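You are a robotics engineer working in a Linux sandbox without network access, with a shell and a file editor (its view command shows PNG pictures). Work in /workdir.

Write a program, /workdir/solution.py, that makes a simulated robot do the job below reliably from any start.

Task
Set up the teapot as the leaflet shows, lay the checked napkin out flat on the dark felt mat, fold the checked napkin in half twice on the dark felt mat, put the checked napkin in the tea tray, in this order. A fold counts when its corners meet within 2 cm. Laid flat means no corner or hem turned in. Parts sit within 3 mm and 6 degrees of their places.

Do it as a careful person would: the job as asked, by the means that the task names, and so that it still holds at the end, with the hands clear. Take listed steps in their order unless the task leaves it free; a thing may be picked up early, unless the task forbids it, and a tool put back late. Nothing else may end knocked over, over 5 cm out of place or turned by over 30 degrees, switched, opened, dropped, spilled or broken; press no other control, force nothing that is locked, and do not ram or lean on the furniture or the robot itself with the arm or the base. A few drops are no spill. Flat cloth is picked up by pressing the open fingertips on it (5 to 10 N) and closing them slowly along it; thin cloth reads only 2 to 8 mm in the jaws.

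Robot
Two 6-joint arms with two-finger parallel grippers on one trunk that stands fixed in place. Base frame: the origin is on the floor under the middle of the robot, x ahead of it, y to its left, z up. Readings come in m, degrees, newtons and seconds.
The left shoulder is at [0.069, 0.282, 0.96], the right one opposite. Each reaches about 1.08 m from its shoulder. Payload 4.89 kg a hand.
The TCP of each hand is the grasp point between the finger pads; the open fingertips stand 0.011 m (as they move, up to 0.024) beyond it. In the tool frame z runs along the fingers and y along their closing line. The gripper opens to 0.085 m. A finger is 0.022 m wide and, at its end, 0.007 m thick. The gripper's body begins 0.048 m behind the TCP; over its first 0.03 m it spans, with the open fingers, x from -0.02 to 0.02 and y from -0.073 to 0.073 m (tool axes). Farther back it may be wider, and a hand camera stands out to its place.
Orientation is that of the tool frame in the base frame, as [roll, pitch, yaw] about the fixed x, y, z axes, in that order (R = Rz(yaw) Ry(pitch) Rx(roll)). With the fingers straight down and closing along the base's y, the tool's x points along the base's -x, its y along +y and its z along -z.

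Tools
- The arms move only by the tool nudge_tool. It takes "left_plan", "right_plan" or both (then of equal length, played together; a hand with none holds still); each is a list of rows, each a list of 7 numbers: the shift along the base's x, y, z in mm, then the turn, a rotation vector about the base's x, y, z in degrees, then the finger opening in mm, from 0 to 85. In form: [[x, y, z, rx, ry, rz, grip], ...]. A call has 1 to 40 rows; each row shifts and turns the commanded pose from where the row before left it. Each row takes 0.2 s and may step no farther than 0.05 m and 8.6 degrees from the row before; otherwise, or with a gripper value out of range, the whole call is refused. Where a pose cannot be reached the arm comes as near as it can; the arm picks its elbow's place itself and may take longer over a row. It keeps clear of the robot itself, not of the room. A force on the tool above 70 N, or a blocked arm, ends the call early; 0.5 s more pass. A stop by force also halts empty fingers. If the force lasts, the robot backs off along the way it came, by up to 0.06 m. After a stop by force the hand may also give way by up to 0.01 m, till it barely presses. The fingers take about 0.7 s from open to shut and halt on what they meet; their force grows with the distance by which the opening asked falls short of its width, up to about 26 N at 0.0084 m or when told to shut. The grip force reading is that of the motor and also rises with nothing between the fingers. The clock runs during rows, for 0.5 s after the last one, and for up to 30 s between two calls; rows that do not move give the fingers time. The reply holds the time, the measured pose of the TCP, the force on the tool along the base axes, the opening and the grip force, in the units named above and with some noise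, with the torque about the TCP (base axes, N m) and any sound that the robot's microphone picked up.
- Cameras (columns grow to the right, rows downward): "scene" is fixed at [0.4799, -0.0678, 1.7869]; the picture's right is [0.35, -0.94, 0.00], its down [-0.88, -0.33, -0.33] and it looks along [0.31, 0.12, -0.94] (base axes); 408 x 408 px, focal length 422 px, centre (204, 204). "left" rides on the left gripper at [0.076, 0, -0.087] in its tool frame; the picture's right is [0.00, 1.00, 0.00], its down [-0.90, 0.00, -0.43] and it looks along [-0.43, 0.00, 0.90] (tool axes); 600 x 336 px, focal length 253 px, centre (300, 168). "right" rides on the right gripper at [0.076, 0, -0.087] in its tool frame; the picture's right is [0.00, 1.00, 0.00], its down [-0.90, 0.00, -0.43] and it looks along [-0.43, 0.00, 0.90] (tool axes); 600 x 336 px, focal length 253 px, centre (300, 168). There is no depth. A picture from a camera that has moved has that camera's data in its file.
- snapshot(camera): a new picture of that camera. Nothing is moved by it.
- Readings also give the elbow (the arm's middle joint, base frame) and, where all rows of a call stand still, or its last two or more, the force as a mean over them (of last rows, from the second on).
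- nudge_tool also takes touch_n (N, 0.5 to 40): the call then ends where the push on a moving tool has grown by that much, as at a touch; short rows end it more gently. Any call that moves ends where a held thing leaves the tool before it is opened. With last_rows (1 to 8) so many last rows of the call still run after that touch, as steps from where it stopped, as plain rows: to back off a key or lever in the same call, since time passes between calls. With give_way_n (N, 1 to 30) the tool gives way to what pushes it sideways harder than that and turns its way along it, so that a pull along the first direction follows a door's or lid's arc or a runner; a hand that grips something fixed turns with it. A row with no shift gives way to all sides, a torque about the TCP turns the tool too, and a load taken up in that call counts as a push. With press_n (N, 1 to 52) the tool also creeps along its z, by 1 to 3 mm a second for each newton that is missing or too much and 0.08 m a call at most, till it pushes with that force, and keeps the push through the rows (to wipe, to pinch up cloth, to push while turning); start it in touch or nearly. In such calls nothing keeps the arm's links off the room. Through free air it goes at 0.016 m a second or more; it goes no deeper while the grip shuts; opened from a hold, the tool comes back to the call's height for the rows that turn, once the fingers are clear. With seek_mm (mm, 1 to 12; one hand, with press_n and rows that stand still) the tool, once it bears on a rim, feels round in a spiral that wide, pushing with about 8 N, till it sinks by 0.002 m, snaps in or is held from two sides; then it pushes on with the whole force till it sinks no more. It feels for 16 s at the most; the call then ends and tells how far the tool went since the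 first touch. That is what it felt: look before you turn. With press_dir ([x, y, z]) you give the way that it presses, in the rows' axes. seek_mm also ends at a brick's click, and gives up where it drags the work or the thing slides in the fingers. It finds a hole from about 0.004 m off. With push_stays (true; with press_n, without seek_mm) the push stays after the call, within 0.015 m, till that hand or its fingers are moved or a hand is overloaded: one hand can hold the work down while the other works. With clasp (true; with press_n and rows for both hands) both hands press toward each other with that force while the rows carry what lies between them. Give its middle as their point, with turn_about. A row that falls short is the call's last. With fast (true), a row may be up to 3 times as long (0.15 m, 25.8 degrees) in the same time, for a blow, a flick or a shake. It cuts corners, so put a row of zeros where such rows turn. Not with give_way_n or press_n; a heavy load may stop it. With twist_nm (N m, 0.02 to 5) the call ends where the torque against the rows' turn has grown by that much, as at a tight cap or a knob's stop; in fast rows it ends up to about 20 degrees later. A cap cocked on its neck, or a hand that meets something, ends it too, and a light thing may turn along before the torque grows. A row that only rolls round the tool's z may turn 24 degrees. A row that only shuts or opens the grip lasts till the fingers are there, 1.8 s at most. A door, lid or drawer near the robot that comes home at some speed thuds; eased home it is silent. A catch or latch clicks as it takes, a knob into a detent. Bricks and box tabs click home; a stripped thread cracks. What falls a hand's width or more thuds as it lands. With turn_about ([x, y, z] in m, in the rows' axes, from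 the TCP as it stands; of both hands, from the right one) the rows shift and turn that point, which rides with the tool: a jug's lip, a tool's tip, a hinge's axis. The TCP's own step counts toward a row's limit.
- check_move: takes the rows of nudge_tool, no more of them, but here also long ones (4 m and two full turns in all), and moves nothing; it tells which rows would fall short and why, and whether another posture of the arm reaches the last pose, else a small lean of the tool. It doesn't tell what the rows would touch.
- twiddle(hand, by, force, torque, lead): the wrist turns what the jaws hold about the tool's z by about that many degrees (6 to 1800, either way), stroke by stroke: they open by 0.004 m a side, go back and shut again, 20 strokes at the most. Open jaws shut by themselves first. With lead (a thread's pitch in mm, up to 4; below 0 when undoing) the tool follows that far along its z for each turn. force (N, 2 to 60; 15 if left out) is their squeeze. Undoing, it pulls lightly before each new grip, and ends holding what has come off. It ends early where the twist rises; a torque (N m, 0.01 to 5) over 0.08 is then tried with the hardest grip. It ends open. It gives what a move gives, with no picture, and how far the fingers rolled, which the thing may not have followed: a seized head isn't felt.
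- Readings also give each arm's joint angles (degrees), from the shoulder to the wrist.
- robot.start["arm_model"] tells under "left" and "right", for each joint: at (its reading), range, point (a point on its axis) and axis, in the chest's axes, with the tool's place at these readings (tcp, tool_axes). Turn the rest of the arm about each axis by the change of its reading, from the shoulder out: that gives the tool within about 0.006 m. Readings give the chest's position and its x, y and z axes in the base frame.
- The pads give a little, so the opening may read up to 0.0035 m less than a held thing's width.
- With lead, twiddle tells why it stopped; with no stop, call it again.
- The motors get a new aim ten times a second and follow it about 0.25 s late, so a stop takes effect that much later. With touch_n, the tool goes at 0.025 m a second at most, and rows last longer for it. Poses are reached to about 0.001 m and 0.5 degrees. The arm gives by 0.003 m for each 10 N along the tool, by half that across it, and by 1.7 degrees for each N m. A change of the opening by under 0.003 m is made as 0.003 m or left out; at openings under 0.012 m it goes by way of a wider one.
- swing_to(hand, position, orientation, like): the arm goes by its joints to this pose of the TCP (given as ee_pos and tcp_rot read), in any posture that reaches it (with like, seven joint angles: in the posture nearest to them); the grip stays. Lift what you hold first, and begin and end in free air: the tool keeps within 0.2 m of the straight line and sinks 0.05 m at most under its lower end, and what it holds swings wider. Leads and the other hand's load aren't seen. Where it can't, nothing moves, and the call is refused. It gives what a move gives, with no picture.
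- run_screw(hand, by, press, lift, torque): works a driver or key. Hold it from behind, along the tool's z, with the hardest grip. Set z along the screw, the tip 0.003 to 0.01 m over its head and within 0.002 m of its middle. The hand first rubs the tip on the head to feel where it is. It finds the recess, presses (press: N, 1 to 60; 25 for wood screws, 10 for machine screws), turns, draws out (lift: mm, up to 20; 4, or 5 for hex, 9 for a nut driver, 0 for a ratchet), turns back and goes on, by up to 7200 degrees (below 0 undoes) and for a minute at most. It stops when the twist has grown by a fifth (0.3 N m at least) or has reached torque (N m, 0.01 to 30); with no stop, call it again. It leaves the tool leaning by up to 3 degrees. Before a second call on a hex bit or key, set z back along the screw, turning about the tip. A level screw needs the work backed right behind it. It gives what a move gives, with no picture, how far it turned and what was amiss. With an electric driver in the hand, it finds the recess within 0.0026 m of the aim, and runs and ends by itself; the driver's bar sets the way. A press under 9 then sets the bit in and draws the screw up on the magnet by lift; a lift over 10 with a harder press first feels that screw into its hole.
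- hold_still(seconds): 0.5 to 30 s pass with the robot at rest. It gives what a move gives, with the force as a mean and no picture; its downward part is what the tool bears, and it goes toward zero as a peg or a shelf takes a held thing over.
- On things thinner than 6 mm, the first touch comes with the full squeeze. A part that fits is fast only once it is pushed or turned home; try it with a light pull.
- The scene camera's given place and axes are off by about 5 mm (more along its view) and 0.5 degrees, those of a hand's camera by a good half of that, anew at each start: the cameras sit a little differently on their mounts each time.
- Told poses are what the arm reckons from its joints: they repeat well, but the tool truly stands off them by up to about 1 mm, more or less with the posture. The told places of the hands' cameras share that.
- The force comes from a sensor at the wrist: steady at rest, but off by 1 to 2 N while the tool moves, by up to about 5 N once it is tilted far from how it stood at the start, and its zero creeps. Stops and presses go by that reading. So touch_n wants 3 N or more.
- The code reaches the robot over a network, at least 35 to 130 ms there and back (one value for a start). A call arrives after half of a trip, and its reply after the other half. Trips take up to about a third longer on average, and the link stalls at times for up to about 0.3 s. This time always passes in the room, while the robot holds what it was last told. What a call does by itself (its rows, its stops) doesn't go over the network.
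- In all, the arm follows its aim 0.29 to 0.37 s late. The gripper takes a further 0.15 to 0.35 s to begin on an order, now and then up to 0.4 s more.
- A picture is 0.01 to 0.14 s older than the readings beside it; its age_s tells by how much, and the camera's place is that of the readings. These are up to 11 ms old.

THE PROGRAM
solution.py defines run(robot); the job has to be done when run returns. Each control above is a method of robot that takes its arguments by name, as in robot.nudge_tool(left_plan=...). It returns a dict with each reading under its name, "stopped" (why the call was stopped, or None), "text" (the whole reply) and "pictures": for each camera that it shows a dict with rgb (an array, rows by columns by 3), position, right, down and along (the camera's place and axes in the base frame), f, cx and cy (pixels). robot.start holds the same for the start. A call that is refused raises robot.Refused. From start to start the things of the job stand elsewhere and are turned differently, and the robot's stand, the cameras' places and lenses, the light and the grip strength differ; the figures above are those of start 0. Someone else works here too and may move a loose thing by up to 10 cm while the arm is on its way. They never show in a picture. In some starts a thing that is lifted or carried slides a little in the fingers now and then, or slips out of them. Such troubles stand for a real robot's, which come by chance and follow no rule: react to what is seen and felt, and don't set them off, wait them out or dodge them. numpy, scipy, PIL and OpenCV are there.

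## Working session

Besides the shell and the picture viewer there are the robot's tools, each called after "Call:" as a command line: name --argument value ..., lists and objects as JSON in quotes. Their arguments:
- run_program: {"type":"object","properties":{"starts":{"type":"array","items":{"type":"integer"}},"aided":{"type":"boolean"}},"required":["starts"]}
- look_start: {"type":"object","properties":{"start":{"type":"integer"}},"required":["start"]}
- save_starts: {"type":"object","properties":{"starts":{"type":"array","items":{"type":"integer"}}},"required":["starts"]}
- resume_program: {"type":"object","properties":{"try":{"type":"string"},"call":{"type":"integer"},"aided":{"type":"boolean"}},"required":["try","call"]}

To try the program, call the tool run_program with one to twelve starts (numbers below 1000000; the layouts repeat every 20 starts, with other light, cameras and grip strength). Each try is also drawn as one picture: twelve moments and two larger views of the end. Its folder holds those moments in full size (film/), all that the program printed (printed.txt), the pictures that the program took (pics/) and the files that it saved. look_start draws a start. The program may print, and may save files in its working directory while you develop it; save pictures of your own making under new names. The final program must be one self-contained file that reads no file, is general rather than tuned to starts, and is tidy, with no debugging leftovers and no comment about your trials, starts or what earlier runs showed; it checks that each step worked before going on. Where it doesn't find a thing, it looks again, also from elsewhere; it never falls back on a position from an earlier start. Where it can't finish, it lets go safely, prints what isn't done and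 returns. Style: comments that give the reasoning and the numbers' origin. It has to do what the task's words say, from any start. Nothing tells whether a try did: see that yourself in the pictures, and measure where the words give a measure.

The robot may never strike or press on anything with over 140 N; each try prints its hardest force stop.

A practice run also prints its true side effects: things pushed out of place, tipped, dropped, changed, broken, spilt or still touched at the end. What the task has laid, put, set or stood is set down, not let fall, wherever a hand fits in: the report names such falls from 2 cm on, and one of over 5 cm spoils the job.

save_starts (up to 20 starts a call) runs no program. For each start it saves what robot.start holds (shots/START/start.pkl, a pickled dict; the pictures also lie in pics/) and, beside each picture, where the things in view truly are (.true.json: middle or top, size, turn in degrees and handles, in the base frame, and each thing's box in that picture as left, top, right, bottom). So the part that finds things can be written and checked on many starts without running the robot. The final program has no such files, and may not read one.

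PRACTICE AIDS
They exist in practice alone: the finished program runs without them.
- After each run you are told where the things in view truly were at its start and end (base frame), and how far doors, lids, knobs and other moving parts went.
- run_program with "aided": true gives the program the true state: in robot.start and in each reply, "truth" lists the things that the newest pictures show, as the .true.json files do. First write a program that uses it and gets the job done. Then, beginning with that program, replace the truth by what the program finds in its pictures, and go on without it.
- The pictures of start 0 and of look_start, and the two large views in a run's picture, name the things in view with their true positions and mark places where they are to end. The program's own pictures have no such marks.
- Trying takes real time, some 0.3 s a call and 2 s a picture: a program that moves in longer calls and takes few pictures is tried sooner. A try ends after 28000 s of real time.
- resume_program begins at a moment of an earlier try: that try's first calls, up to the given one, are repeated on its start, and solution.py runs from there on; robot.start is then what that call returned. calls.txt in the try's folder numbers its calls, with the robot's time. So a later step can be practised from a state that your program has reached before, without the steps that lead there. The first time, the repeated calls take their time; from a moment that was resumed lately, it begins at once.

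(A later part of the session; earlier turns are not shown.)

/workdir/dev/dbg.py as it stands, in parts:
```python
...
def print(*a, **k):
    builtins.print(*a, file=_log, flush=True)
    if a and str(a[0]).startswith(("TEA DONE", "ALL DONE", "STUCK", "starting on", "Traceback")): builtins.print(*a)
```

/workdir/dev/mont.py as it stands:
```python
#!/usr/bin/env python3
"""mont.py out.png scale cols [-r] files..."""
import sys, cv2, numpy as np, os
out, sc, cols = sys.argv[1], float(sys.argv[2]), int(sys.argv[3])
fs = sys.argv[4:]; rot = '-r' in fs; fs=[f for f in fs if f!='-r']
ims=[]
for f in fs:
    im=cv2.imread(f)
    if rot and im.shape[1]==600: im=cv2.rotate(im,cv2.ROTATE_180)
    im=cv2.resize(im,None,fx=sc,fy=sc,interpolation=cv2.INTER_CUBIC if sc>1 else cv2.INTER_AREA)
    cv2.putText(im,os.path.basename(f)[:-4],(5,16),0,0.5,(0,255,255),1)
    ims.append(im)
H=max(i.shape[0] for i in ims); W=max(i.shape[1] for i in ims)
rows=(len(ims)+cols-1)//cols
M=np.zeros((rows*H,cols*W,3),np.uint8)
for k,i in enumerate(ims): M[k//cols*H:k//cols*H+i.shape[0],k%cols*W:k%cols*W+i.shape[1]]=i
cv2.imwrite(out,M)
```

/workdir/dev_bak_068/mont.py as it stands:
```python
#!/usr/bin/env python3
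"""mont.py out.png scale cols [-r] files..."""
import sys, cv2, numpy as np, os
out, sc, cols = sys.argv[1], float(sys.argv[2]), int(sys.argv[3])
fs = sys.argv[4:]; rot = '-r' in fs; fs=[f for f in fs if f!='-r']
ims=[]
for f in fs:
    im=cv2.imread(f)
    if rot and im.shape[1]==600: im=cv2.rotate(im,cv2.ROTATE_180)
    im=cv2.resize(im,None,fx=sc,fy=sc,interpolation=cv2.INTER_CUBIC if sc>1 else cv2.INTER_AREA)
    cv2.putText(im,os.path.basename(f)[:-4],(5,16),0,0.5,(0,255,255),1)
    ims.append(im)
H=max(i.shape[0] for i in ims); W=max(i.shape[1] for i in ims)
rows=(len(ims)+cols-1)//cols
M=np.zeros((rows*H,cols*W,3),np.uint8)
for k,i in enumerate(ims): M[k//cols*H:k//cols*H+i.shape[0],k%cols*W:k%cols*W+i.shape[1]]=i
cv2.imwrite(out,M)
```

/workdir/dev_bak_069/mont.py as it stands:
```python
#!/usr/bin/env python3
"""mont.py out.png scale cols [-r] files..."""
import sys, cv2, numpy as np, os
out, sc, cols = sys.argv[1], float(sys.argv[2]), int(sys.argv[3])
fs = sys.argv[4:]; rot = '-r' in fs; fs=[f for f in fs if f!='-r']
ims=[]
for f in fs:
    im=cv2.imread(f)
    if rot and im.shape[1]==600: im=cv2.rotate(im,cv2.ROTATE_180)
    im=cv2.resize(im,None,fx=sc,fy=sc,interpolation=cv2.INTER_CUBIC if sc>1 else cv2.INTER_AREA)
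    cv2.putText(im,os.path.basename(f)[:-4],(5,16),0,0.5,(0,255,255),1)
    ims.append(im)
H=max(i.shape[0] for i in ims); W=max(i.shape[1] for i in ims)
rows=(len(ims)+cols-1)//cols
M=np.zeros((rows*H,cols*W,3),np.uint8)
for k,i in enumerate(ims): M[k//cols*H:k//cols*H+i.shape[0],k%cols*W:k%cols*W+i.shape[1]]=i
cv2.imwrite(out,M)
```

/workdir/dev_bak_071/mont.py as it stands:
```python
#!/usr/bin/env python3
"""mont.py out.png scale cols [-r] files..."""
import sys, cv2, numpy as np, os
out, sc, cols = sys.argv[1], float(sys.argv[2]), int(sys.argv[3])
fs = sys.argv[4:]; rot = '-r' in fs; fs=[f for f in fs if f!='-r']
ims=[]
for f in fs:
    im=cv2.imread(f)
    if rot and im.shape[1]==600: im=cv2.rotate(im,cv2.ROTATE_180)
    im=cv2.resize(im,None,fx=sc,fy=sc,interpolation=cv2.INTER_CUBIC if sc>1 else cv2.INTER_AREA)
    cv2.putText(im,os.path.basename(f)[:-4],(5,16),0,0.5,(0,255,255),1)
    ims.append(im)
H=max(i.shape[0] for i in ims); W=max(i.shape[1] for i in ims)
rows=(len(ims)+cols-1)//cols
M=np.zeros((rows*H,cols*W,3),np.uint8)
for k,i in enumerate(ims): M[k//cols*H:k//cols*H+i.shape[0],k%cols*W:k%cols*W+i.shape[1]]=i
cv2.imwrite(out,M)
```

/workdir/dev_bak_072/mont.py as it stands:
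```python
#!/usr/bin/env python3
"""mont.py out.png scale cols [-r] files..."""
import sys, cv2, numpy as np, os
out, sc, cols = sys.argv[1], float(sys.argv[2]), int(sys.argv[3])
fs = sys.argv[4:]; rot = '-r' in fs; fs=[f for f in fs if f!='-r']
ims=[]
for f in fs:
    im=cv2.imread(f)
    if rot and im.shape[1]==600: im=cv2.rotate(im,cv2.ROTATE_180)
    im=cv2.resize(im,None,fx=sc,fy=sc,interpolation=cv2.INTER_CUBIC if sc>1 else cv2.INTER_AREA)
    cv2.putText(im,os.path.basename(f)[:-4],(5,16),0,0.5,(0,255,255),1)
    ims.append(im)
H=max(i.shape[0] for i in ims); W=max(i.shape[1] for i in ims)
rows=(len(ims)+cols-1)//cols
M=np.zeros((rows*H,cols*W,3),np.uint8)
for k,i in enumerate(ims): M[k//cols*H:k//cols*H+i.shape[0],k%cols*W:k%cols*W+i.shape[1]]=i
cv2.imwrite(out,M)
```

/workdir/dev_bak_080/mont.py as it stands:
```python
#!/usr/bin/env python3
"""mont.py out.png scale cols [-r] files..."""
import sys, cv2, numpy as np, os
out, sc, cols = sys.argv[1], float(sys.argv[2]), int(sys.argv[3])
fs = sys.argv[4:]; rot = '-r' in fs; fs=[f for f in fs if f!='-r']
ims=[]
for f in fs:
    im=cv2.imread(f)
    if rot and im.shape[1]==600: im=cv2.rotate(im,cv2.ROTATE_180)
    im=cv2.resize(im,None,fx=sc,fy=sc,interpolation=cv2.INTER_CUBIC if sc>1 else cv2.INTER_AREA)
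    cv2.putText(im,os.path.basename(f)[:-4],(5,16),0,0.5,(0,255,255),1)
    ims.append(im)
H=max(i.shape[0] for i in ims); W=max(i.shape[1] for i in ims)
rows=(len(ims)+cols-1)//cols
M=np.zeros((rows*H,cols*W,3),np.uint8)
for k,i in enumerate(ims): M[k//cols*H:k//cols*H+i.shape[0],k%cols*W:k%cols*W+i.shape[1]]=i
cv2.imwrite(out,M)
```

View /workdir/v/a.png

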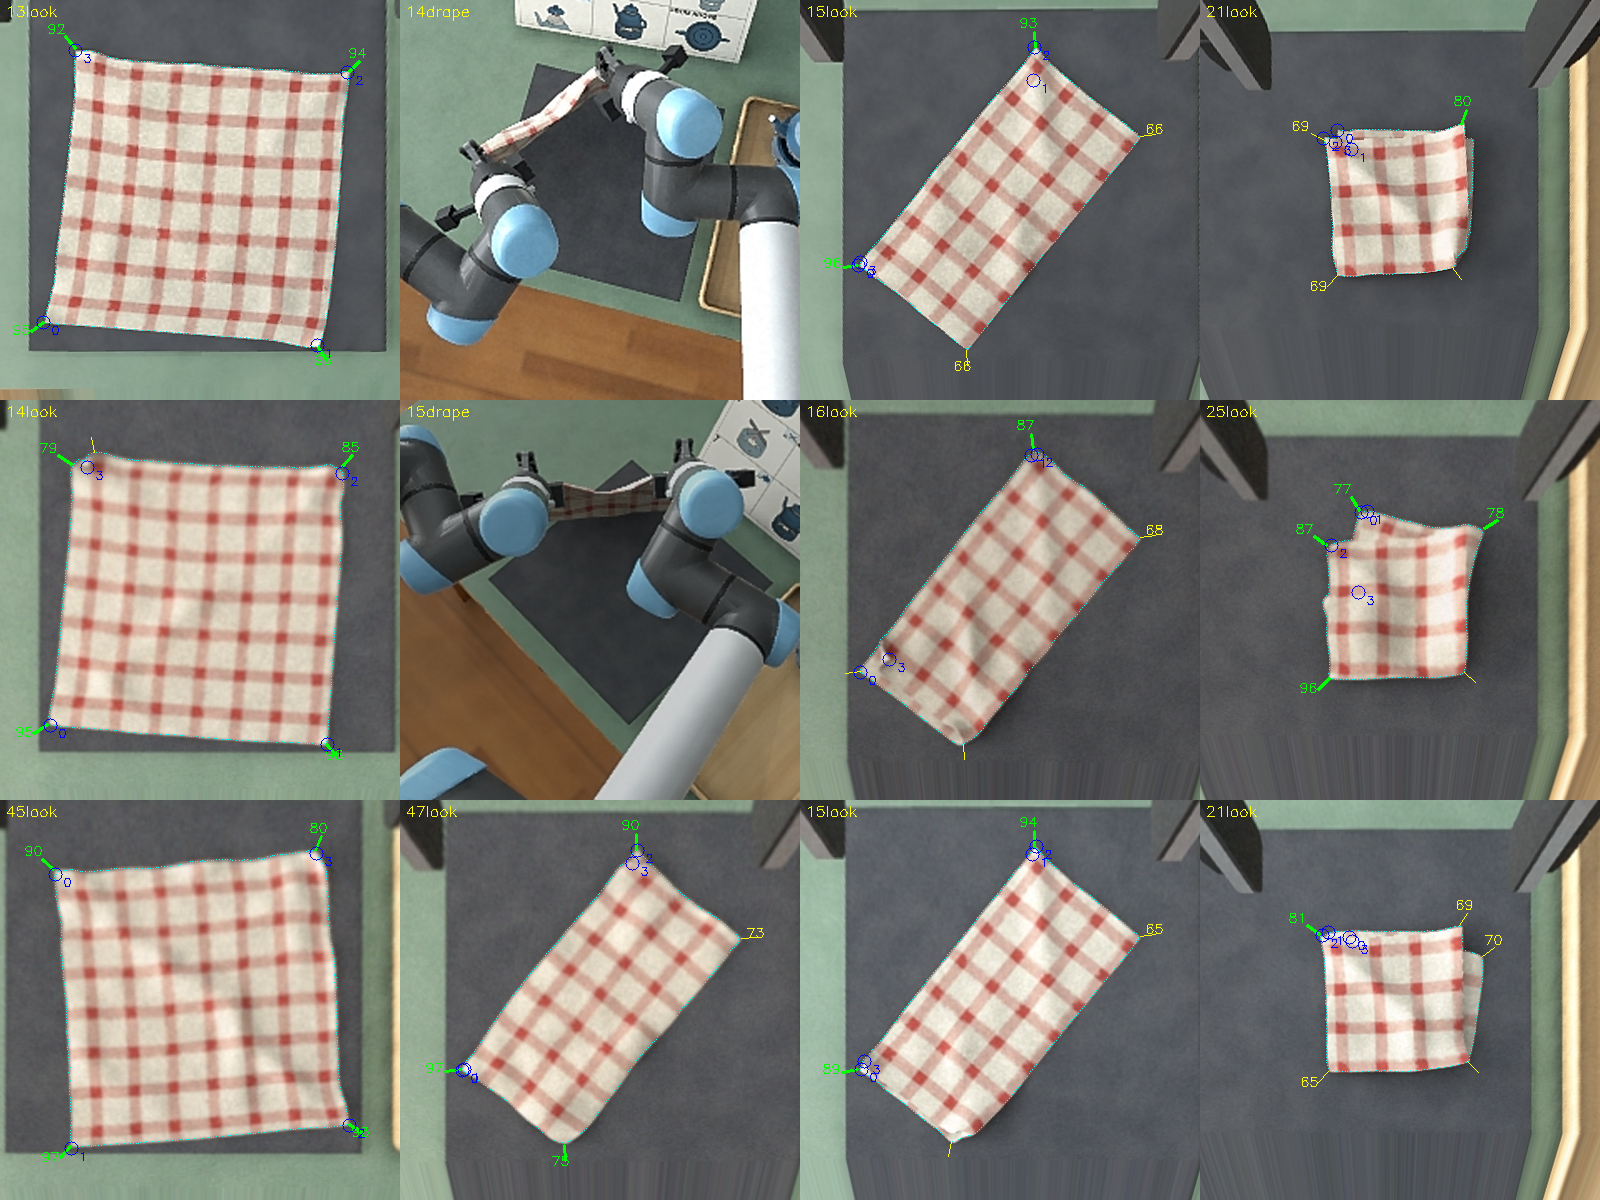

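```bash
cd /workdir/runs; cat > ../dev/f13.py <<'EOF'
import sys,re,ast,glob,numpy as np
# per flatten: lower tip vs upper tip at the triangle, later bluntness and tip heights
for d in sorted(glob.glob('/workdir/runs/082*')+glob.glob('/workdir/runs/096*')):
    Ks=[];cur=None
    for l in open(d+'/log.txt'):
        m=re.match(r'(\d+)(\w+) t ([\d.]+) .*?K (\[\[.*?\]\])',l)
        if m: Ks.append((m[1]+m[2],np.array(ast.literal_eval(m[4]))))
        if l.startswith('tip '):
            n,K=Ks[-1]; o=np.argsort(-K[:,0])[:2]
            hang=Ks[-3][1]
            # distances from the diagonal's ends
            ends=[k for k in range(4) if k not in o]
            mid=K[ends].mean(0)
            cur=f"{d[-12:]} {n} tips {o} reach {[int(np.hypot(*(K[k]-mid)[:2])) for k in o]} z {K[o,2]-744} hang {(hang[o]-hang[ends].mean(0)).astype(int).tolist()} sh"
        elif cur and l.startswith('shut'): cur+=' '+re.findall(r"', ([\d.]+)",l)[0]
        elif cur and l.startswith('flat?'):
            b=re.findall(r'\[.*?\]',l); K=Ks[-1][1]
            order=[int(np.argmax(K[:,:2]@v)) for v in ((-1,1),(-1,-1),(1,1),(1,-1))]
            print(cur,'| b',b[1].replace(' ',''),'idx',order,'z',K[order,2]-744); cur=None
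        elif l.startswith('starting'): cur=None
EOF
python ../dev/f13.py
```

```text
082_start100 07look tips [1 3] reach [177, 176] z [0 0] hang [[-37, 12, -169], [-9, 0, -136]] sh 6.3 2.1 | b [0,1,0,0] idx [0, 1, 3, 2] z [ 0  2  0 22]
082_start101 07look tips [3 1] reach [190, 181] z [4 0] hang [[19, 43, -173], [-28, 52, -168]] sh 2.1 | b [1,1,0,0] idx [0, 1, 3, 2] z [10  1  0 12]
082_start102 07look tips [3 1] reach [185, 174] z [0 0] hang [[14, 15, -162], [6, 20, -167]] sh 2.1 | b [0,0,0,0] idx [0, 1, 3, 2] z [ 0  2  0 20]
082_start103 07look tips [3 1] reach [189, 186] z [0 0] hang [[-5, 8, -191], [-21, 11, -188]] sh 2.0 | b [1,2,0,0] idx [0, 1, 3, 2] z [ 2  2  0 12]
082_start104 07look tips [3 1] reach [168, 163] z [ 8 -1] hang [[26, 9, -153], [-5, 67, -106]] sh 2.0 | b [0,1,0,0] idx [0, 1, 3, 2] z [ 0  7  8 24]
082_start105 07look tips [3 1] reach [177, 151] z [0 4] hang [[-1, 7, -165], [23, 31, -136]] sh 0.6 1.9 | b [2,0,0,0] idx [2, 3, 1, 0] z [ 0 12 13  4]
082_start105 32look tips [0 2] reach [178, 164] z [0 3] hang [[16, 0, -180], [24, -19, -173]] sh 1.9 | b [0,0,0,0] idx [1, 2, 0, 3] z [ 1  0  0 21]
082_start106 07look tips [3 1] reach [178, 170] z [0 0] hang [[-11, 2, -184], [-27, 12, -173]] sh 2.0 | b [0,0,0,0] idx [0, 1, 3, 2] z [ 2  3 29 16]
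082_start106 32look tips [3 1] reach [164, 135] z [0 0] hang [[-25, 0, -173], [-25, 4, -147]] sh 2.0 | b [0,0,0,0] idx [0, 1, 3, 2] z [8 0 0 2]
082_start107 07look tips [1 3] reach [165, 151] z [ 0 25] hang [[-9, 4, -167], [30, 5, -164]] sh 2.0 | b [0,2,5,0] idx [0, 1, 3, 2] z [ 0  0 24  8]
082_start108 07look tips [1 3] reach [182, 157] z [ 0 25] hang [[-6, 21, -165], [40, 21, -151]] sh 2.0 | b [1,2,0,0] idx [0, 1, 3, 2] z [ 0  1 20 11]
082_start109 08look tips [1 3] reach [191, 190] z [0 0] hang [[4, 1, -192], [3, 12, -191]] sh 0.0 0.0 2.1 | b [0,2,0,0] idx [2, 3, 1, 0] z [ 4  0  0 27]
082_start109 36look tips [3 1] reach [177, 141] z [0 0] hang [[-15, 16, -181], [0, -39, -150]] sh 1.5 2.1 | b [5,0,0,0] idx [0, 1, 3, 2] z [ 0  0 17 17]
082_start110 07look tips [1 3] reach [182, 130] z [0 0] hang [[-30, 11, -179], [-12, -9, -135]] sh 2.4 | b [1,3,3,0] idx [0, 1, 3, 2] z [ 0  4  0 13]
082_start111 07look tips [3 1] reach [182, 157] z [12 -1] hang [[-16, 7, -188], [-35, 15, -182]] sh 2.0 | b [1,13,0,0] idx [0, 1, 3, 2] z [ 3 11 11 16]
096_start112 07look tips [1 3] reach [185, 150] z [ 0 21] hang [[-30, 20, -171], [6, 9, -154]] sh 5.9 2.4 | b [2,3,0,0] idx [0, 1, 3, 2] z [ 0  4 20  5]
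096_start112 39look tips [2 0] reach [165, 159] z [5 2] hang [[32, -15, -149], [22, 0, -137]] sh 2.4 | b [2,0,0,0] idx [1, 2, 0, 3] z [ 5  0 23 20]
096_start113 07look tips [3 1] reach [185, 92] z [0 0] hang [[-10, 28, -185], [-11, -6, -150]] sh 2.0 | b [2,24,0,0] idx [0, 1, 3, 2] z [ 1 22  0 22]
096_start113 24look tips [3 1] reach [153, 147] z [6 0] hang [[19, -29, -154], [-2, -4, -158]] sh 2.0 | b [1,21,0,0] idx [0, 1, 3, 2] z [ 0 14  0 11]
096_start114 07look tips [3 1] reach [186, 185] z [1 0] hang [[8, 0, -181], [-4, 1, -181]] sh 2.0 | b [0,1,0,0] idx [0, 1, 3, 2] z [ 2  2 25 19]
096_start115 07look tips [3 1] reach [166, 160] z [4 0] hang [[4, 25, -155], [-23, 17, -172]] sh 2.4 | b [2,13,0,6] idx [0, 1, 3, 2] z [ 0 11 16  1]
096_start115 22look tips [3 1] reach [175, 134] z [9 0] hang [[-7, 14, -183], [-20, -4, -151]] sh 2.0 | b [6,13,0,0] idx [0, 1, 3, 2] z [ 3 13  4 17]
096_start116 18look tips [1 3] reach [186, 152] z [0 0] hang [[14, 12, -180], [0, 4, -163]] sh 2.0 | b [0,8,0,0] idx [2, 3, 1, 0] z [ 0 15 12  5]
096_start117 07look tips [3 1] reach [187, 160] z [ 1 -1] hang [[13, 10, -190], [-3, 13, -189]] sh 2.5 | b [0,10,0,0] idx [0, 1, 3, 2] z [ 4 11  7 16]
096_start118 08look tips [3 1] reach [168, 129] z [18 -1] hang [[11, 9, -181], [-16, 35, -168]] sh 3.2 2.0 | b [2,8,0,0] idx [0, 1, 3, 2] z [ 8 11  1 10]
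096_start118 56look tips [1 3] reach [173, 158] z [14  0] hang [[31, -9, -169], [-13, -13, -166]] sh 2.0 | b [1,7,32,1] idx [3, 3, 1, 0] z [15 15 16 24]
096_start119 07look tips [1 3] reach [186, 172] z [ 0 12] hang [[-25, 21, -179], [10, 18, -168]] sh 2.0 | b [2,0,0,0] idx [0, 1, 3, 2] z [ 2  6 16 13]
096_start119 34look tips [1 3] reach [150, 128] z [-1 17] hang [[-24, -20, -140], [13, -5, -130]] sh 2.4 | b [4,4,0,0] idx [0, 1, 3, 2] z [ 0 13 13 10]
096_start122 07look tips [3 1] reach [171, 164] z [1 0] hang [[-5, 18, -176], [-19, 19, -177]] sh 2.0 | b [2,3,0,0] idx [0, 1, 3, 2] z [ 2  2  0 14]
096_start122 34look tips [1 3] reach [190, 168] z [0 1] hang [[17, 6, -180], [18, -21, -157]] sh 4.4 2.0 | b [0,0,0,0] idx [2, 3, 1, 0] z [4 0 8 1]
096_start124 07look tips [3 1] reach [188, 167] z [10  0] hang [[-3, 15, -173], [-18, 17, -174]] sh 1.9 | b [0,11,0,0] idx [0, 1, 3, 2] z [ 0 11 19 18]
096_start126 07look tips [3 1] reach [184, 175] z [0 0] hang [[-2, 9, -186], [-22, 20, -176]] sh 5.2 5.6 2.0 | b [0,2,0,0] idx [0, 1, 3, 2] z [ 3  2 27 13]
096_start126 24look tips [1 3] reach [187, 156] z [3 0] hang [[33, -2, -173], [-3, -23, -148]] sh 2.0 | b [0,3,0,0] idx [2, 3, 1, 0] z [2 2 2 8]
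096_start129 07look tips [1 3] reach [192, 191] z [3 1] hang [[16, 4, -172], [7, 2, -177]] sh 2.1 | b [2,2,0,0] idx [2, 3, 1, 0] z [0 0 0 0]
```

```bash
cd /workdir/runs; cat > ../dev/f14.py <<'EOF'
import sys,re,ast,glob,numpy as np
# corner offsets (across fold 1, along it) after fold 1 and after the draw-back
for d in sorted(glob.glob('/workdir/runs/082*')+glob.glob('/workdir/runs/096*')):
    Ks=[];state=None
    for l in open(d+'/log.txt'):
        m=re.match(r'(\d+)(\w+) t ([\d.]+) .*?K (\[\[.*?\]\])',l)
        if m:
            K=np.array(ast.literal_eval(m[4]),float); Ks.append((m[1]+m[2],K))
            if state is not None and m[2]=='close':
                print(d[-12:],state[0],'fold1',state[1],'slid',off(K)); state=None
        if l.startswith('margins'):
            K=Ks[-1][1]; order=[int(np.argmax(K[:,:2]@v)) for v in ((-1,1),(-1,-1),(1,1),(1,-1))]
        if l.startswith('folded?') and float(re.findall(r'[\d.]+',l)[1])>0.25:
            K=Ks[-1][1]; u=K[order[0]]-K[order[1]]; u[2]=0; u/=np.linalg.norm(u); a=np.array([u[1],-u[0],0])
            def off(K): return [ (int((K[t]-K[b])@a),int((K[t]-K[b])@u),int((K[t]-K[b])[2])) for t,b in ((order[2],order[0]),(order[3],order[1]))]
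            state=(Ks[-1][0],off(K))
EOF
python ../dev/f14.py
```

```text
082_start100 16look fold1 [(0, -7, 0), (-1, -5, 5)] slid [(-1, -8, 0), (-6, -2, 9)]
082_start101 15look fold1 [(0, -5, 0), (0, -4, 4)] slid [(0, -7, 1), (0, 0, 5)]
082_start102 15look fold1 [(0, -5, 0), (-2, -4, 5)] slid [(0, -5, 1), (-2, -3, 5)]
082_start103 15look fold1 [(-1, -3, 1), (0, -4, 5)] slid [(-2, -6, 5), (-1, -1, 6)]
082_start104 18look fold1 [(-5, -5, 9), (0, -4, 4)] slid [(-5, -6, 8), (-1, -1, 5)]
082_start105 18look fold1 [(0, -2, 1), (0, 0, 2)] slid [(-1, -4, 1), (-1, 2, 3)]
082_start105 23look fold1 [(-2, 0, 2), (-3, -5, 2)] slid [(-2, 0, 2), (-3, -5, 2)]
082_start105 42look fold1 [(-1, -1, 1), (-3, 4, 14)] slid [(-1, -2, 1), (-8, 5, 15)]
082_start106 16look fold1 [(0, -2, 3), (0, -2, 3)] slid [(-2, -5, 4), (-1, 0, 6)]
082_start106 41look fold1 [(1, -3, 5), (-1, -3, 3)] slid [(0, -6, 5), (-3, 1, 4)]
082_start107 15look fold1 [(-5, -7, 17), (0, 0, 1)] slid [(-9, -7, 15), (-2, 1, 4)]
082_start108 15look fold1 [(-2, -7, 13), (0, -5, 5)] slid [(-1, -9, 12), (-5, -1, 7)]
082_start109 18look fold1 [(0, -8, 3), (-1, -1, 2)] slid [(0, -9, 3), (-4, 0, 5)]
082_start111 16look fold1 [(0, -4, 2), (-1, -9, 7)] slid [(0, -8, 3), (-2, -6, 7)]
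096_start112 16look fold1 [(-19, -29, 15), (-4, -4, 0)] slid [(-23, -29, 15), (-4, 0, 1)]
096_start112 47look fold1 [(-1, 1, 3), (-10, 22, 15)] slid [(-3, -2, 2), (-13, 22, 15)]
096_start114 15look fold1 [(0, -3, 1), (0, -1, 3)] slid [(-1, -6, 1), (-1, 2, 5)]
096_start115 31look fold1 [(1, -5, 2), (-2, -1, 9)] slid [(0, -7, 2), (-3, 0, 10)]
096_start116 27look fold1 [(0, -1, 1), (-2, -1, 2)] slid [(0, -2, 1), (-3, 0, 2)]
096_start117 15look fold1 [(0, -4, 1), (19, -22, 4)] slid [(-1, -7, 3), (17, -19, 8)]
096_start118 22look fold1 [(0, -7, 7), (0, -6, 6)] slid [(-2, -8, 7), (-3, -2, 9)]
096_start119 15look fold1 [(-2, -9, 12), (0, -5, 5)] slid [(-6, -11, 12), (0, -2, 5)]
096_start119 43look fold1 [(-3, -8, 9), (0, -2, 4)] slid [(-3, -8, 9), (0, -1, 4)]
096_start122 15look fold1 [(-1, -9, 1), (-1, -6, 5)] slid [(-1, -9, 1), (-1, -3, 5)]
096_start122 44look fold1 [(-4, -10, 1), (-1, -6, 6)] slid [(-5, -10, 1), (-4, -6, 7)]
096_start124 17look fold1 [(-2, -5, 8), (-1, -3, 8)] slid [(-3, -7, 7), (-2, 0, 9)]
096_start126 33look fold1 [(0, -2, 5), (0, 0, 1)] slid [(0, -5, 5), (-2, 3, 1)]
096_start129 16look fold1 [(-2, -3, 1), (0, -4, 0)] slid [(-2, -6, 0), (-2, -2, 0)]
```

```bash
cd /workdir/runs; for s in 115 126 118; do echo == $s; grep -A60 -E "^(36|41|30)drape" 096_start$s/log.txt | grep -E "look|short|shut" | cut -c1-150 | sed 's/ open.*K / /' | head -24; done; python ../dev/mont.py /workdir/v/a.png 1 4 096_start115/{37look,38look,40look,42look}.png 096_start126/{42look,43look,44look,46look}.png 096_start118/{31look,33look,34look,35look}.png
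```

```text
== 115
31look t 908.7 [[754, 181, 744], [960, -3, 744], [959, -6, 753], [759, 178, 746]] near 10.0 all 278.0
shut [('right', 6.8, 21.8), ('left', 2.8, 39.9)]
37look t 975.2 [[904, 25, 744], [905, 31, 744], [894, 35, 755], [899, 16, 744]] near 16.0 all 23.0
short [5.406  1.8128] 0.341
38look t 989.0 [[905, 25, 745], [908, 32, 744], [901, 36, 754], [899, 16, 744]] near 13.0 all 22.0
short [2.9936 0.8719] 0.339
shut [('right', 2.8, 43.0)]
40look t 1011.2 [[880, 25, 745], [879, 31, 744], [873, 34, 755], [879, 16, 744]] near 13.0 all 22.0
short [ 5.0209 -0.1046] 0.341
42look t 1031.2 [[713, -244, 748], [707, -246, 747], [707, -251, 758], [719, -245, 747]] near 12.0 all 17.0
short [1.4937 0.4894] 0.337
== 126
42look t 1049.5 [[898, -11, 752], [894, -6, 744], [906, -3, 746], [905, -16, 753]] near 13.0 all 17.0
short [8.77   9.8823] 0.347
43look t 1062.8 [[908, -12, 754], [894, -6, 744], [906, -3, 745], [913, -15, 752]] near 12.0 all 22.0
short [7.3353 8.0941] 0.354
44look t 1075.8 [[920, -13, 751], [894, -6, 744], [906, -3, 744], [921, -15, 750]] near 12.0 all 29.0
short [2.0434 9.2806] 0.333
shut [('right', 3.2, 36.6)]
46look t 1098.0 [[881, -5, 754], [878, -4, 744], [881, 1, 746], [884, -8, 752]] near 6.0 all 11.0
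short [5.3068 6.7576] 0.356
48look t 1118.9 [[710, -303, 757], [709, -304, 747], [705, -302, 749], [713, -299, 755]] near 5.0 all 10.0
short [2.4513 5.6396] 0.35
== 118
31look t 817.7 [[902, -3, 744], [902, -5, 745], [901, -7, 752], [877, 6, 744]] near 27.0 all 28.0
short [ 1.8712 11.8059] 0.331
shut [('right', 2.0, 28.9)]
33look t 845.0 [[885, -5, 744], [882, -6, 745], [866, -1, 751], [863, 4, 744]] near 9.0 all 24.0
short [12.2142  8.3802] 0.341
34look t 858.5 [[885, -5, 744], [882, -6, 745], [867, 0, 750], [863, 4, 744]] near 8.0 all 24.0
short [11.9015  7.1655] 0.341
35look t 872.7 [[887, -4, 744], [885, -5, 745], [882, -1, 753], [863, 4, 744]] near 22.0 all 25.0
short [0.9419 5.1934] 0.34
shut [('right', 2.0, 28.7)]
37look t 896.0 [[874, -10, 744], [871, -11, 745], [851, -1, 751], [852, -1, 744]] near 7.0 all 26.0
short [15.198   4.1404] 0.328
38look t 909.7 [[874, -10, 744], [871, -11, 745], [852, 1, 750], [852, -1, 744]] near 6.0 all 25.0
short [14.9286  4.3205] 0.323
39look t 923.6 [[876, -9, 744], [874, -10, 745], [869, 1, 751], [852, -1, 744]] near 18.0 all 25.0
short [1.3348 1.5961] 0.341
shut [('right', 2.0, 28.9)]
41look t 946.2 [[861, -15, 744], [858, -16, 745], [836, 1, 750], [840, -4, 744]] near 9.0 all 30.0
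short [17.0286  3.8988] 0.315
42look t 959.9 [[861, -15, 744], [858, -16, 745], [836, 2, 749], [840, -4, 744]] near 9.0 all 31.0
short [16.7587  4.7672] 0.309
43look t 973.8 [[876, -17, 744], [875, -18, 745], [855, 2, 747], [840, -4, 744]] near 16.0 all 38.0
short [12.6345  2.9289] 0.337
44look t 987.5 [[876, -17, 744], [877, -18, 744], [872, 1, 747], [840, -4, 744]] near 33.0 all 40.0
```

View /workdir/v/a.png

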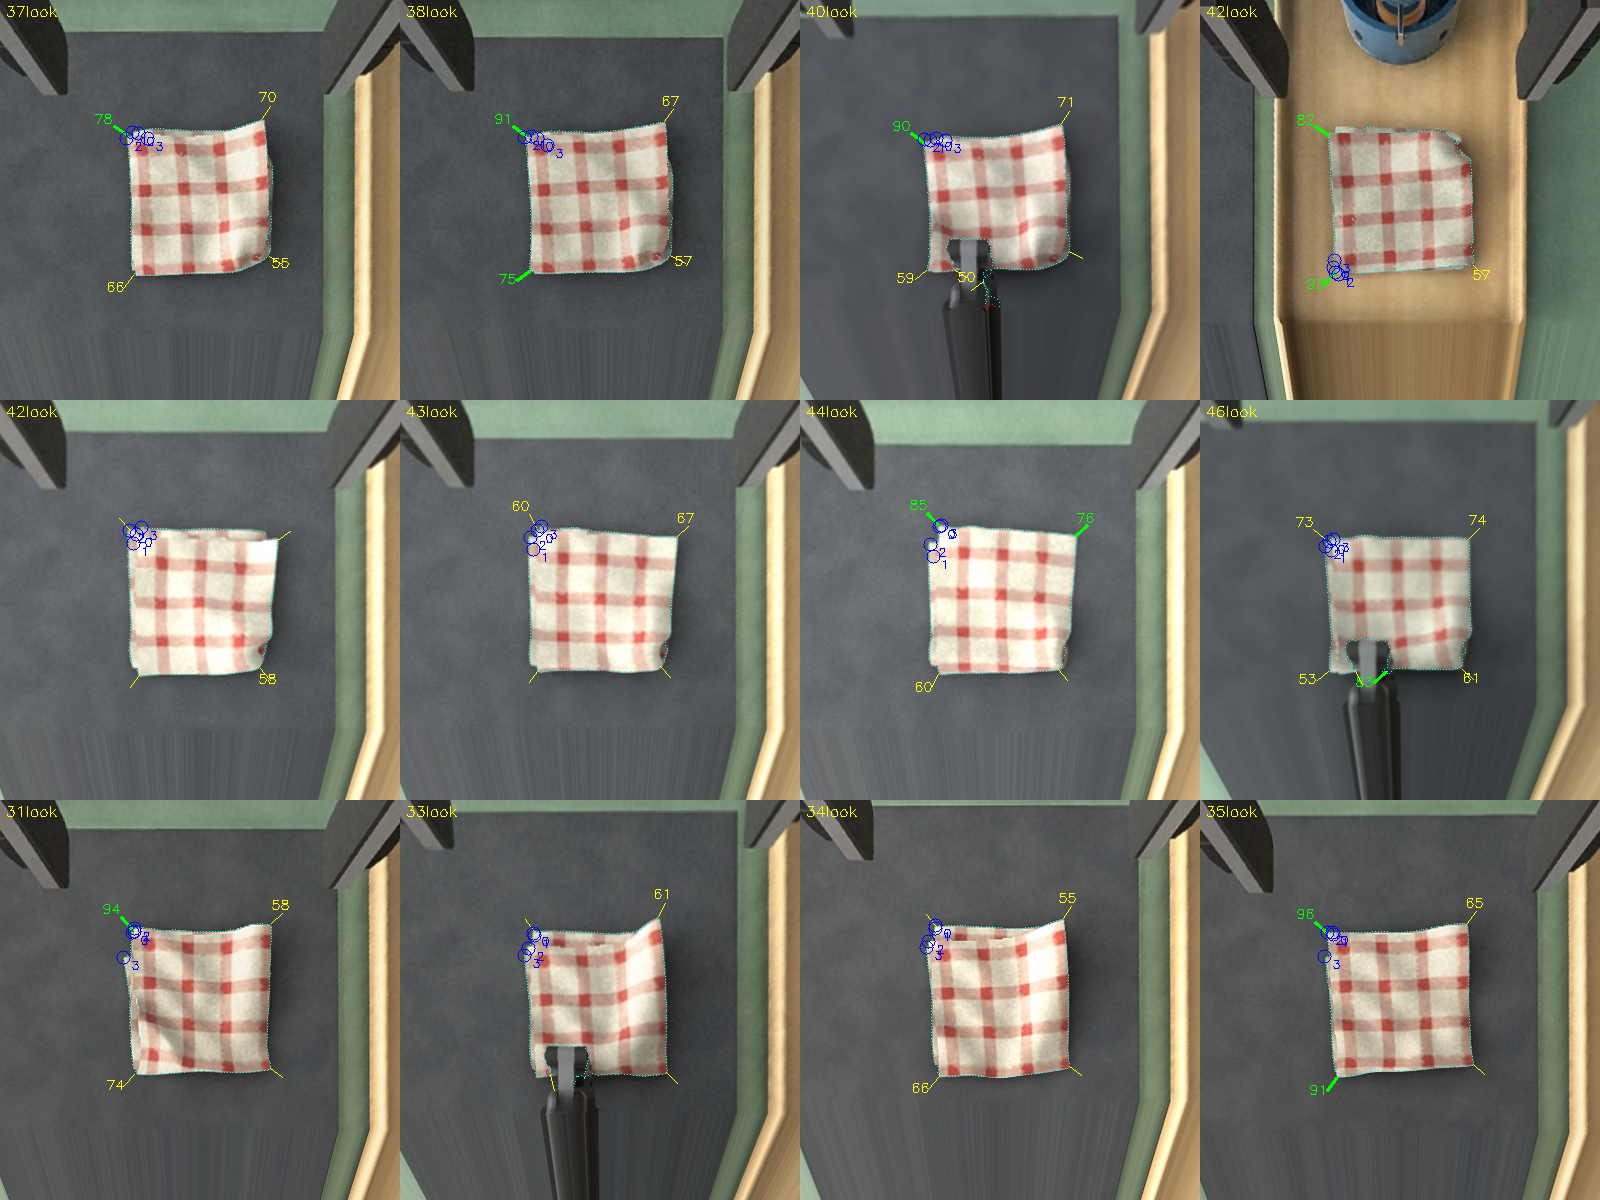

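```bash
cd /workdir/runs; cat > ../dev/f15.py <<'EOF'
import sys,re,ast,glob,numpy as np
for d in sorted(glob.glob('/workdir/runs/075*')+glob.glob('/workdir/runs/082*')+glob.glob('/workdir/runs/096*')):
    K=None;out=None;order=None
    for l in open(d+'/log.txt'):
        m=re.match(r'(\d+)(\w+) t ([\d.]+) .*?K (\[\[.*?\]\])',l)
        if m: K=np.array(ast.literal_eval(m[4]),float); name=m[2]
        if l.startswith('margins'):
            order=[int(np.argmax(K[:,:2]@v)) for v in ((-1,1),(-1,-1),(1,1),(1,-1))]; mg=l.strip()[8:]
        if l.startswith('folded?') and float(re.findall(r'[\d.]+',l)[1])>0.25 and out is None: out=d[-9:]+' ' ; continue
        if out is None: continue
        if l.startswith('shut'): out+=' s'+'+'.join(x[0]+y for x,y in re.findall(r"'(\w+)', ([\d.]+)",l))
        if l.startswith('edge'): out+=' e'+l.split()[1][0]+'%.0f'%float(re.findall(r'-?[\d.]+',l)[1])
        if l.startswith('folded?') and 'Q' not in out:
            h=re.findall(r'[\d.]+',l)
            # layers from the bottom: far-left, near-left, near-right, far-right ; relative to the inner pair's mean
            ref=(K[order[0]]+K[order[1]])/2
            out+=f' Q{float(h[0])*1000:.0f}x{float(h[1])*1000:.0f} '+str([tuple(int(v) for v in (K[k]-ref)[:2]) for k in (order[2],order[0],order[1],order[3])]).replace(' ','')
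        if l.startswith('short'): out+=' sh'+','.join('%.0f'%float(x) for x in re.findall(r'-?[\d.]+',l)[:2])+'=%d'%np.linalg.norm(K[:,None]-K,axis=2).max()
        if l.startswith(('starting','ALL','STUCK')): print(out,l.strip()[-14:] if l[0]!='A' else 'DONE'); out=None
EOF
python ../dev/f15.py | cut -c1-330
```

```text
5_start40  er0 el-0 sr1.5+l1.2 Q143x148 [(-5,-12),(0,1),(0,-1),(0,-16)] sh2,15=18 sr3.6 sh5,3=14 DONE
5_start40  er1 el0 sr2.0+l2.0 Q143x148 [(-9,-22),(-2,0),(2,0),(-7,-18)] sh6,16=27 er falls short
5_start43  er2 el1 sr2.0+l3.3 Q138x159 [(-8,1),(0,1),(0,-1),(-6,-9)] rs do not meet
5_start43  er3 el-1 sr0.0+l3.3 Q142x260 [(-98,75),(-95,79),(95,-79),(96,-82)] rs do not meet
5_start43  er3 el-3 sr2.0+l3.3 Q144x145 [(-9,0),(1,4),(-1,-4),(-7,-1)] sh7,6=12 sr4.3 sh6,5=9 DONE
5_start46  er1 el-1 sr0.0+l3.6 Q143x272 [(-95,74),(-97,79),(97,-79),(102,-83)] rs do not meet
5_start46  er2 el0 sr1.5+l4.7 Q147x147 [(-6,-1),(0,2),(0,-2),(-6,-3)] sh8,7=9 sr1.5 sh8,7=13 sr2.1 sh16,10=21 er falls short
5_start46  er1 el3 sr1.5+l3.6 Q143x151 [(-9,8),(0,5),(0,-5),(-2,-6)] sh2,12=18 sr2.1 sh10,7=16 DONE
5_start47  er4 el-4 sr2.4+l0.0 Q148x277 [(-105,80),(-105,85),(105,-85),(107,-89)] rs do not meet
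5_start47  er1 el-4 sr0.0+l0.0 Q141x278 [(-102,78),(-107,85),(107,-85),(107,-88)] er2 el-5 sr2.4+l0.0 rs do not meet
5_start47  er2 el-3 sr0.0+l0.0 Q144x281 [(-102,84),(-107,84),(107,-84),(108,-90)] er6 el-3 sr2.4+l0.0 rs do not meet
5_start48  er1 el3 sr1.6+l2.4 Q141x156 [(-11,1),(0,4),(0,-4),(-9,3)] sh8,2=15 sr2.8 sh5,4=12 DONE
5_start48  er2 el0 sr1.6+l2.0 Q142x147 [(-9,2),(0,4),(0,-4),(-8,-9)] sh5,9=23 sr2.4 sh2,8=22 DONE
5_start48  er3 el0 sr1.6+l3.6 Q147x148 [(-10,5),(-2,3),(2,-3),(-4,-11)] sh8,15=20 er falls short
5_start50  er2 el-1 sr1.6+l2.3 Q139x155 [(-9,2),(-1,5),(1,-5),(-6,-13)] sh7,18=20 er falls short
5_start50  er3 el-2 sr2.3+l2.3 Q142x147 [(-7,2),(0,0),(0,0),(-8,-5)] sh8,3=11 sr0.0 sh8,3=11 sr2.7 sh25,11=32 er falls short
5_start51  er2 el2 sr1.6+l4.1 Q146x150 [(-8,7),(0,9),(0,-9),(-5,0)] sh5,9=18 sr2.4 sh17,7=29 er falls short
5_start51  er2 el1 sr1.9+l2.4 Q139x152 [(-10,2),(0,0),(0,0),(-8,0)] sh9,1=17 sr3.5 sh10,2=17 DONE
5_start51  er2 el2 sr1.9+l2.7 Q184x190 [(-2,100),(-26,3),(26,-3),(-4,115)] rs do not meet
5_start51  STUCK TimeUp()
5_start53  er-1 el1 sr1.7+l2.9 Q144x144 [(-8,-2),(-2,3),(2,-3),(-3,-3)] sh4,6=11 sr3.1 sh4,5=8 DONE
5_start53  er1 el1 sr1.7+l0.0 Q142x272 [(-91,73),(-100,83),(100,-83),(101,-88)] rs do not meet
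5_start54  er3 el-0 sr1.6+l5.1 Q144x147 [(-6,4),(-1,5),(1,-5),(-5,0)] sh3,7=12 sr2.7 sh13,7=22 er falls short
5_start54  er2 el1 sr2.3+l2.7 Q142x144 [(-4,-1),(-1,2),(1,-2),(-6,0)] sh5,3=11 sr2.7 rs do not meet
5_start55  er1 el1 sr1.5+l2.8 Q141x150 [(-9,8),(0,9),(0,-9),(-7,-3)] sh4,10=20 sr1.5 sh23,-2=36 er falls short
5_start55  er1 el1 sr1.9+l2.5 Q144x147 [(-10,0),(1,5),(-1,-5),(-6,-5)] sh7,7=19 sr3.1 sh4,10=17 DONE
5_start64  er2 el2 sr1.7+l3.6 Q143x158 [(-6,5),(0,12),(0,-12),(-2,-5)] rs do not meet
5_start64  er1 el0 sr2.8+l0.0 Q143x276 [(-117,78),(-108,77),(108,-77),(102,-76)] er3 el-0 sr2.5+l2.8 sh7,3=12 sr0.0 sh5,4=16 sr0.0 sh3,8=19 sr1.7 sh15,7=23 er falls short
_start100  er-0 el0 sr1.8+l2.4 Q143x143 [(-8,-3),(1,1),(-1,-1),(-5,-3)] sh5,3=12 sh1,2=13 sr3.8 sh5,2=11 sh4,2=10 DONE
_start101  er-0 el-1 sr2.4+l3.2 Q141x143 [(-6,0),(-1,2),(1,-2),(-4,1)] sh3,1=7 sh0,2=11 sr3.8 sh2,-0=7 sh2,1=7 DONE
_start102  er1 el-2 sr1.5+l2.1 Q188x190 [(8,100),(-23,-29),(23,29),(1,107)] rs do not meet
_start103  er1 el1 sr1.7+l2.8 Q143x151 [(-8,0),(0,6),(0,-6),(-5,-7)] sh4,15=16 sh2,12=15 sr3.9 sh5,9=13 sh4,8=11 DONE
_start104  er-2 el2 sr1.7+l2.3 Q149x153 [(-18,8),(1,8),(-1,-8),(-5,-4)] sh4,14=24 sh1,10=25 sr1.7 sh4,11=26 sh4,9=30 sr2.0 sh14,3=26 sh13,5=26 sh2,3=25 sr1.7 sh6,3=26 sh0,3=27 sr1.7 sh4,3=28 sh0,3=29 sr2.0 sh12,2=24 rners together
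_start105  er2 el-3 sr0.0+l2.9 Q146x261 [(-96,79),(-94,81),(94,-81),(96,-87)] rs do not meet
_start105  er2 el-1 sr1.6+l2.6 Q142x145 [(-7,2),(0,1),(0,-1),(-8,-7)] sh6,3=22 STUCK TimeUp()
_start106  er3 el1 sr1.6+l2.4 napkin slipped
_start106  er0 el1 STUCK TimeUp()
_start107  er2 el1 sr2.7+l4.4 Q141x144 [(-6,-5),(0,0),(0,0),(-5,0)] sh3,2=8 sh-1,2=9 sr5.3 sh2,2=8 sh2,1=7 DONE
_start108  er2 el-0 sr2.0+l3.2 Q146x146 [(-10,-2),(0,4),(0,-4),(-9,-1)] sh9,5=13 sh2,4=15 sr3.6 sh4,5=9 sh3,6=10 DONE
_start109  er1 el2 sr2.1+l2.1 Q143x149 [(-18,0),(0,-1),(0,1),(-5,-19)] sh6,19=23 rners together
_start111  er-0 el3 sr2.3+l3.1 Q142x143 [(-9,1),(2,0),(-2,0),(-4,2)] sh4,1=11 sh2,2=15 sr4.3 sh5,2=12 sh4,0=11 DONE
_start112  er-0 el3 sr3.5+l0.0 el7 sl2.4 Q152x171 [(-80,6),(0,3),(0,-3),(-33,33)] rs do not meet
_start112  er-1 el4 sr7.7+l2.8 STUCK TimeUp()
_start114  er0 el5 sr1.6+l2.9 er3 sr2.0 Q146x146 [(-10,1),(0,3),(0,-3),(-7,0)] sh5,5=12 sh1,4=15 sr4.0 sh3,4=7 sh3,3=6 DONE
_start115  er1 el1 sr6.8+l2.8 Q145x152 [(-5,-12),(0,-3),(0,3),(-10,7)] sh5,2=22 sh3,1=22 sr2.8 sh5,-0=21 sh1,0=17 DONE
_start116  er2 el-0 sr1.5+l2.8 er5 sr4.3 Q141x149 [(-8,0),(0,0),(0,0),(-7,3)] sh10,1=10 sh4,2=13 sr3.2 sh5,3=8 sh2,0=8 DONE
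_start117  er-1 el3 sr2.0+l2.5 Q147x148 [(-1,9),(9,7),(-9,-7),(-1,19)] sh6,2=27 sh-0,-0=31 sr3.1 sh1,1=30 sh1,0=28 DONE
_start118  er2 el-0 sr2.7+l0.0 el3 sl3.5 Q148x149 [(-25,10),(0,1),(0,-1),(-1,-3)] sh2,12=28 sr2.0 sh12,8=23 sh12,7=23 sh1,5=25 sr2.0 sh15,4=25 sh15,4=25 sh1,2=25 sr2.0 sh17,4=30 sh17,5=30 sh13,3=38 sh1,-0=39 sr1.5 sh3,2=38 sh0,-0=38 sr0.8 rners together
_start119  er2 el-0 sr2.4+l2.7 Q143x161 [(-6,-13),(-2,-10),(2,10),(-3,15)] rs do not meet
_start119  er-0 el0 sr1.6+l2.0 er1 el1 sr2.0+l2.0 el3 sl2.0 Q169x182 [(5,81),(-20,0),(20,0),(0,96)] rs do not meet
_start122  er2 el0 sr2.0+l0.0 el7 sl2.0 el8 sl2.0 Q180x199 [(-51,93),(1,47),(-1,-47),(-39,90)] rs do not meet
_start122  er-2 el7 sr1.6+l2.0 er0 el3 sr3.6+l2.4 Q141x150 [(-11,1),(1,4),(-1,-4),(-11,2)] sh12,4=16 sh3,3=14 sr2.8 sh4,3=10 sh3,2=12 DONE
_start124  er-1 el3 sr2.7+l3.5 Q141x145 [(-5,0),(-1,2),(1,-2),(-3,1)] sh3,2=10 sh1,2=12 sr4.9 sh2,3=10 sh2,1=10 DONE
_start126  er1 el4 sr1.6+l2.9 er2 sr2.9 Q148x150 [(-11,3),(0,6),(0,-6),(-7,-1)] sh9,10=17 sh7,8=22 sh2,9=29 sr3.2 sh5,7=11 sh2,6=10 DONE
_start129  er1 el-1 sr4.8+l2.8 Q142x149 [(-7,-6),(0,2),(0,-2),(-8,0)] sh10,3=10 sh1,4=14 sr3.9 sh9,-1=8 sh2,4=8 sr3.2 sh3,4=8 sh3,4=7 DONE
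```

```bash
cd /workdir/runs; ls 096_start112/*f2* 096_start118/*f2* 096_start122/*f2* 096_start119/*f2* 096_start124/*f2* | tr '\n' ' '; python ../dev/mont.py /workdir/v/a.png 0.8 6 096_start112/{18close,19f2,21close,22f2}.png 096_start124/{19close,20f2}.png  096_start118/{24close,25f2,27close,28f2}.png 096_start129/{18close,19f2}.png 096_start122/{17close,18f2,20close,21f2}.png 096_start114/{17close,18f2}.png 096_start119/{45close,46f2,49close,50f2}.png 096_start119/{17close,18f2}.png
```

```text
096_start112/19f2.png 096_start112/20f2.png 096_start112/22f2.png 096_start112/23f2.png 096_start112/50f2.png 096_start112/51f2.png 096_start118/25f2.png 096_start118/26f2.png 096_start118/28f2.png 096_start118/29f2.png 096_start119/18f2.png 096_start119/19f2.png 096_start119/46f2.png 096_start119/47f2.png 096_start119/50f2.png 096_start119/51f2.png 096_start119/53f2.png 096_start119/54f2.png 096_start122/18f2.png 096_start122/19f2.png 096_start122/21f2.png 096_start122/22f2.png 096_start122/24f2.png 096_start122/25f2.png 096_start122/47f2.png 096_start122/48f2.png 096_start122/51f2.png 096_start122/52f2.png 096_start124/20f2.png 096_start124/21f2.png 
```

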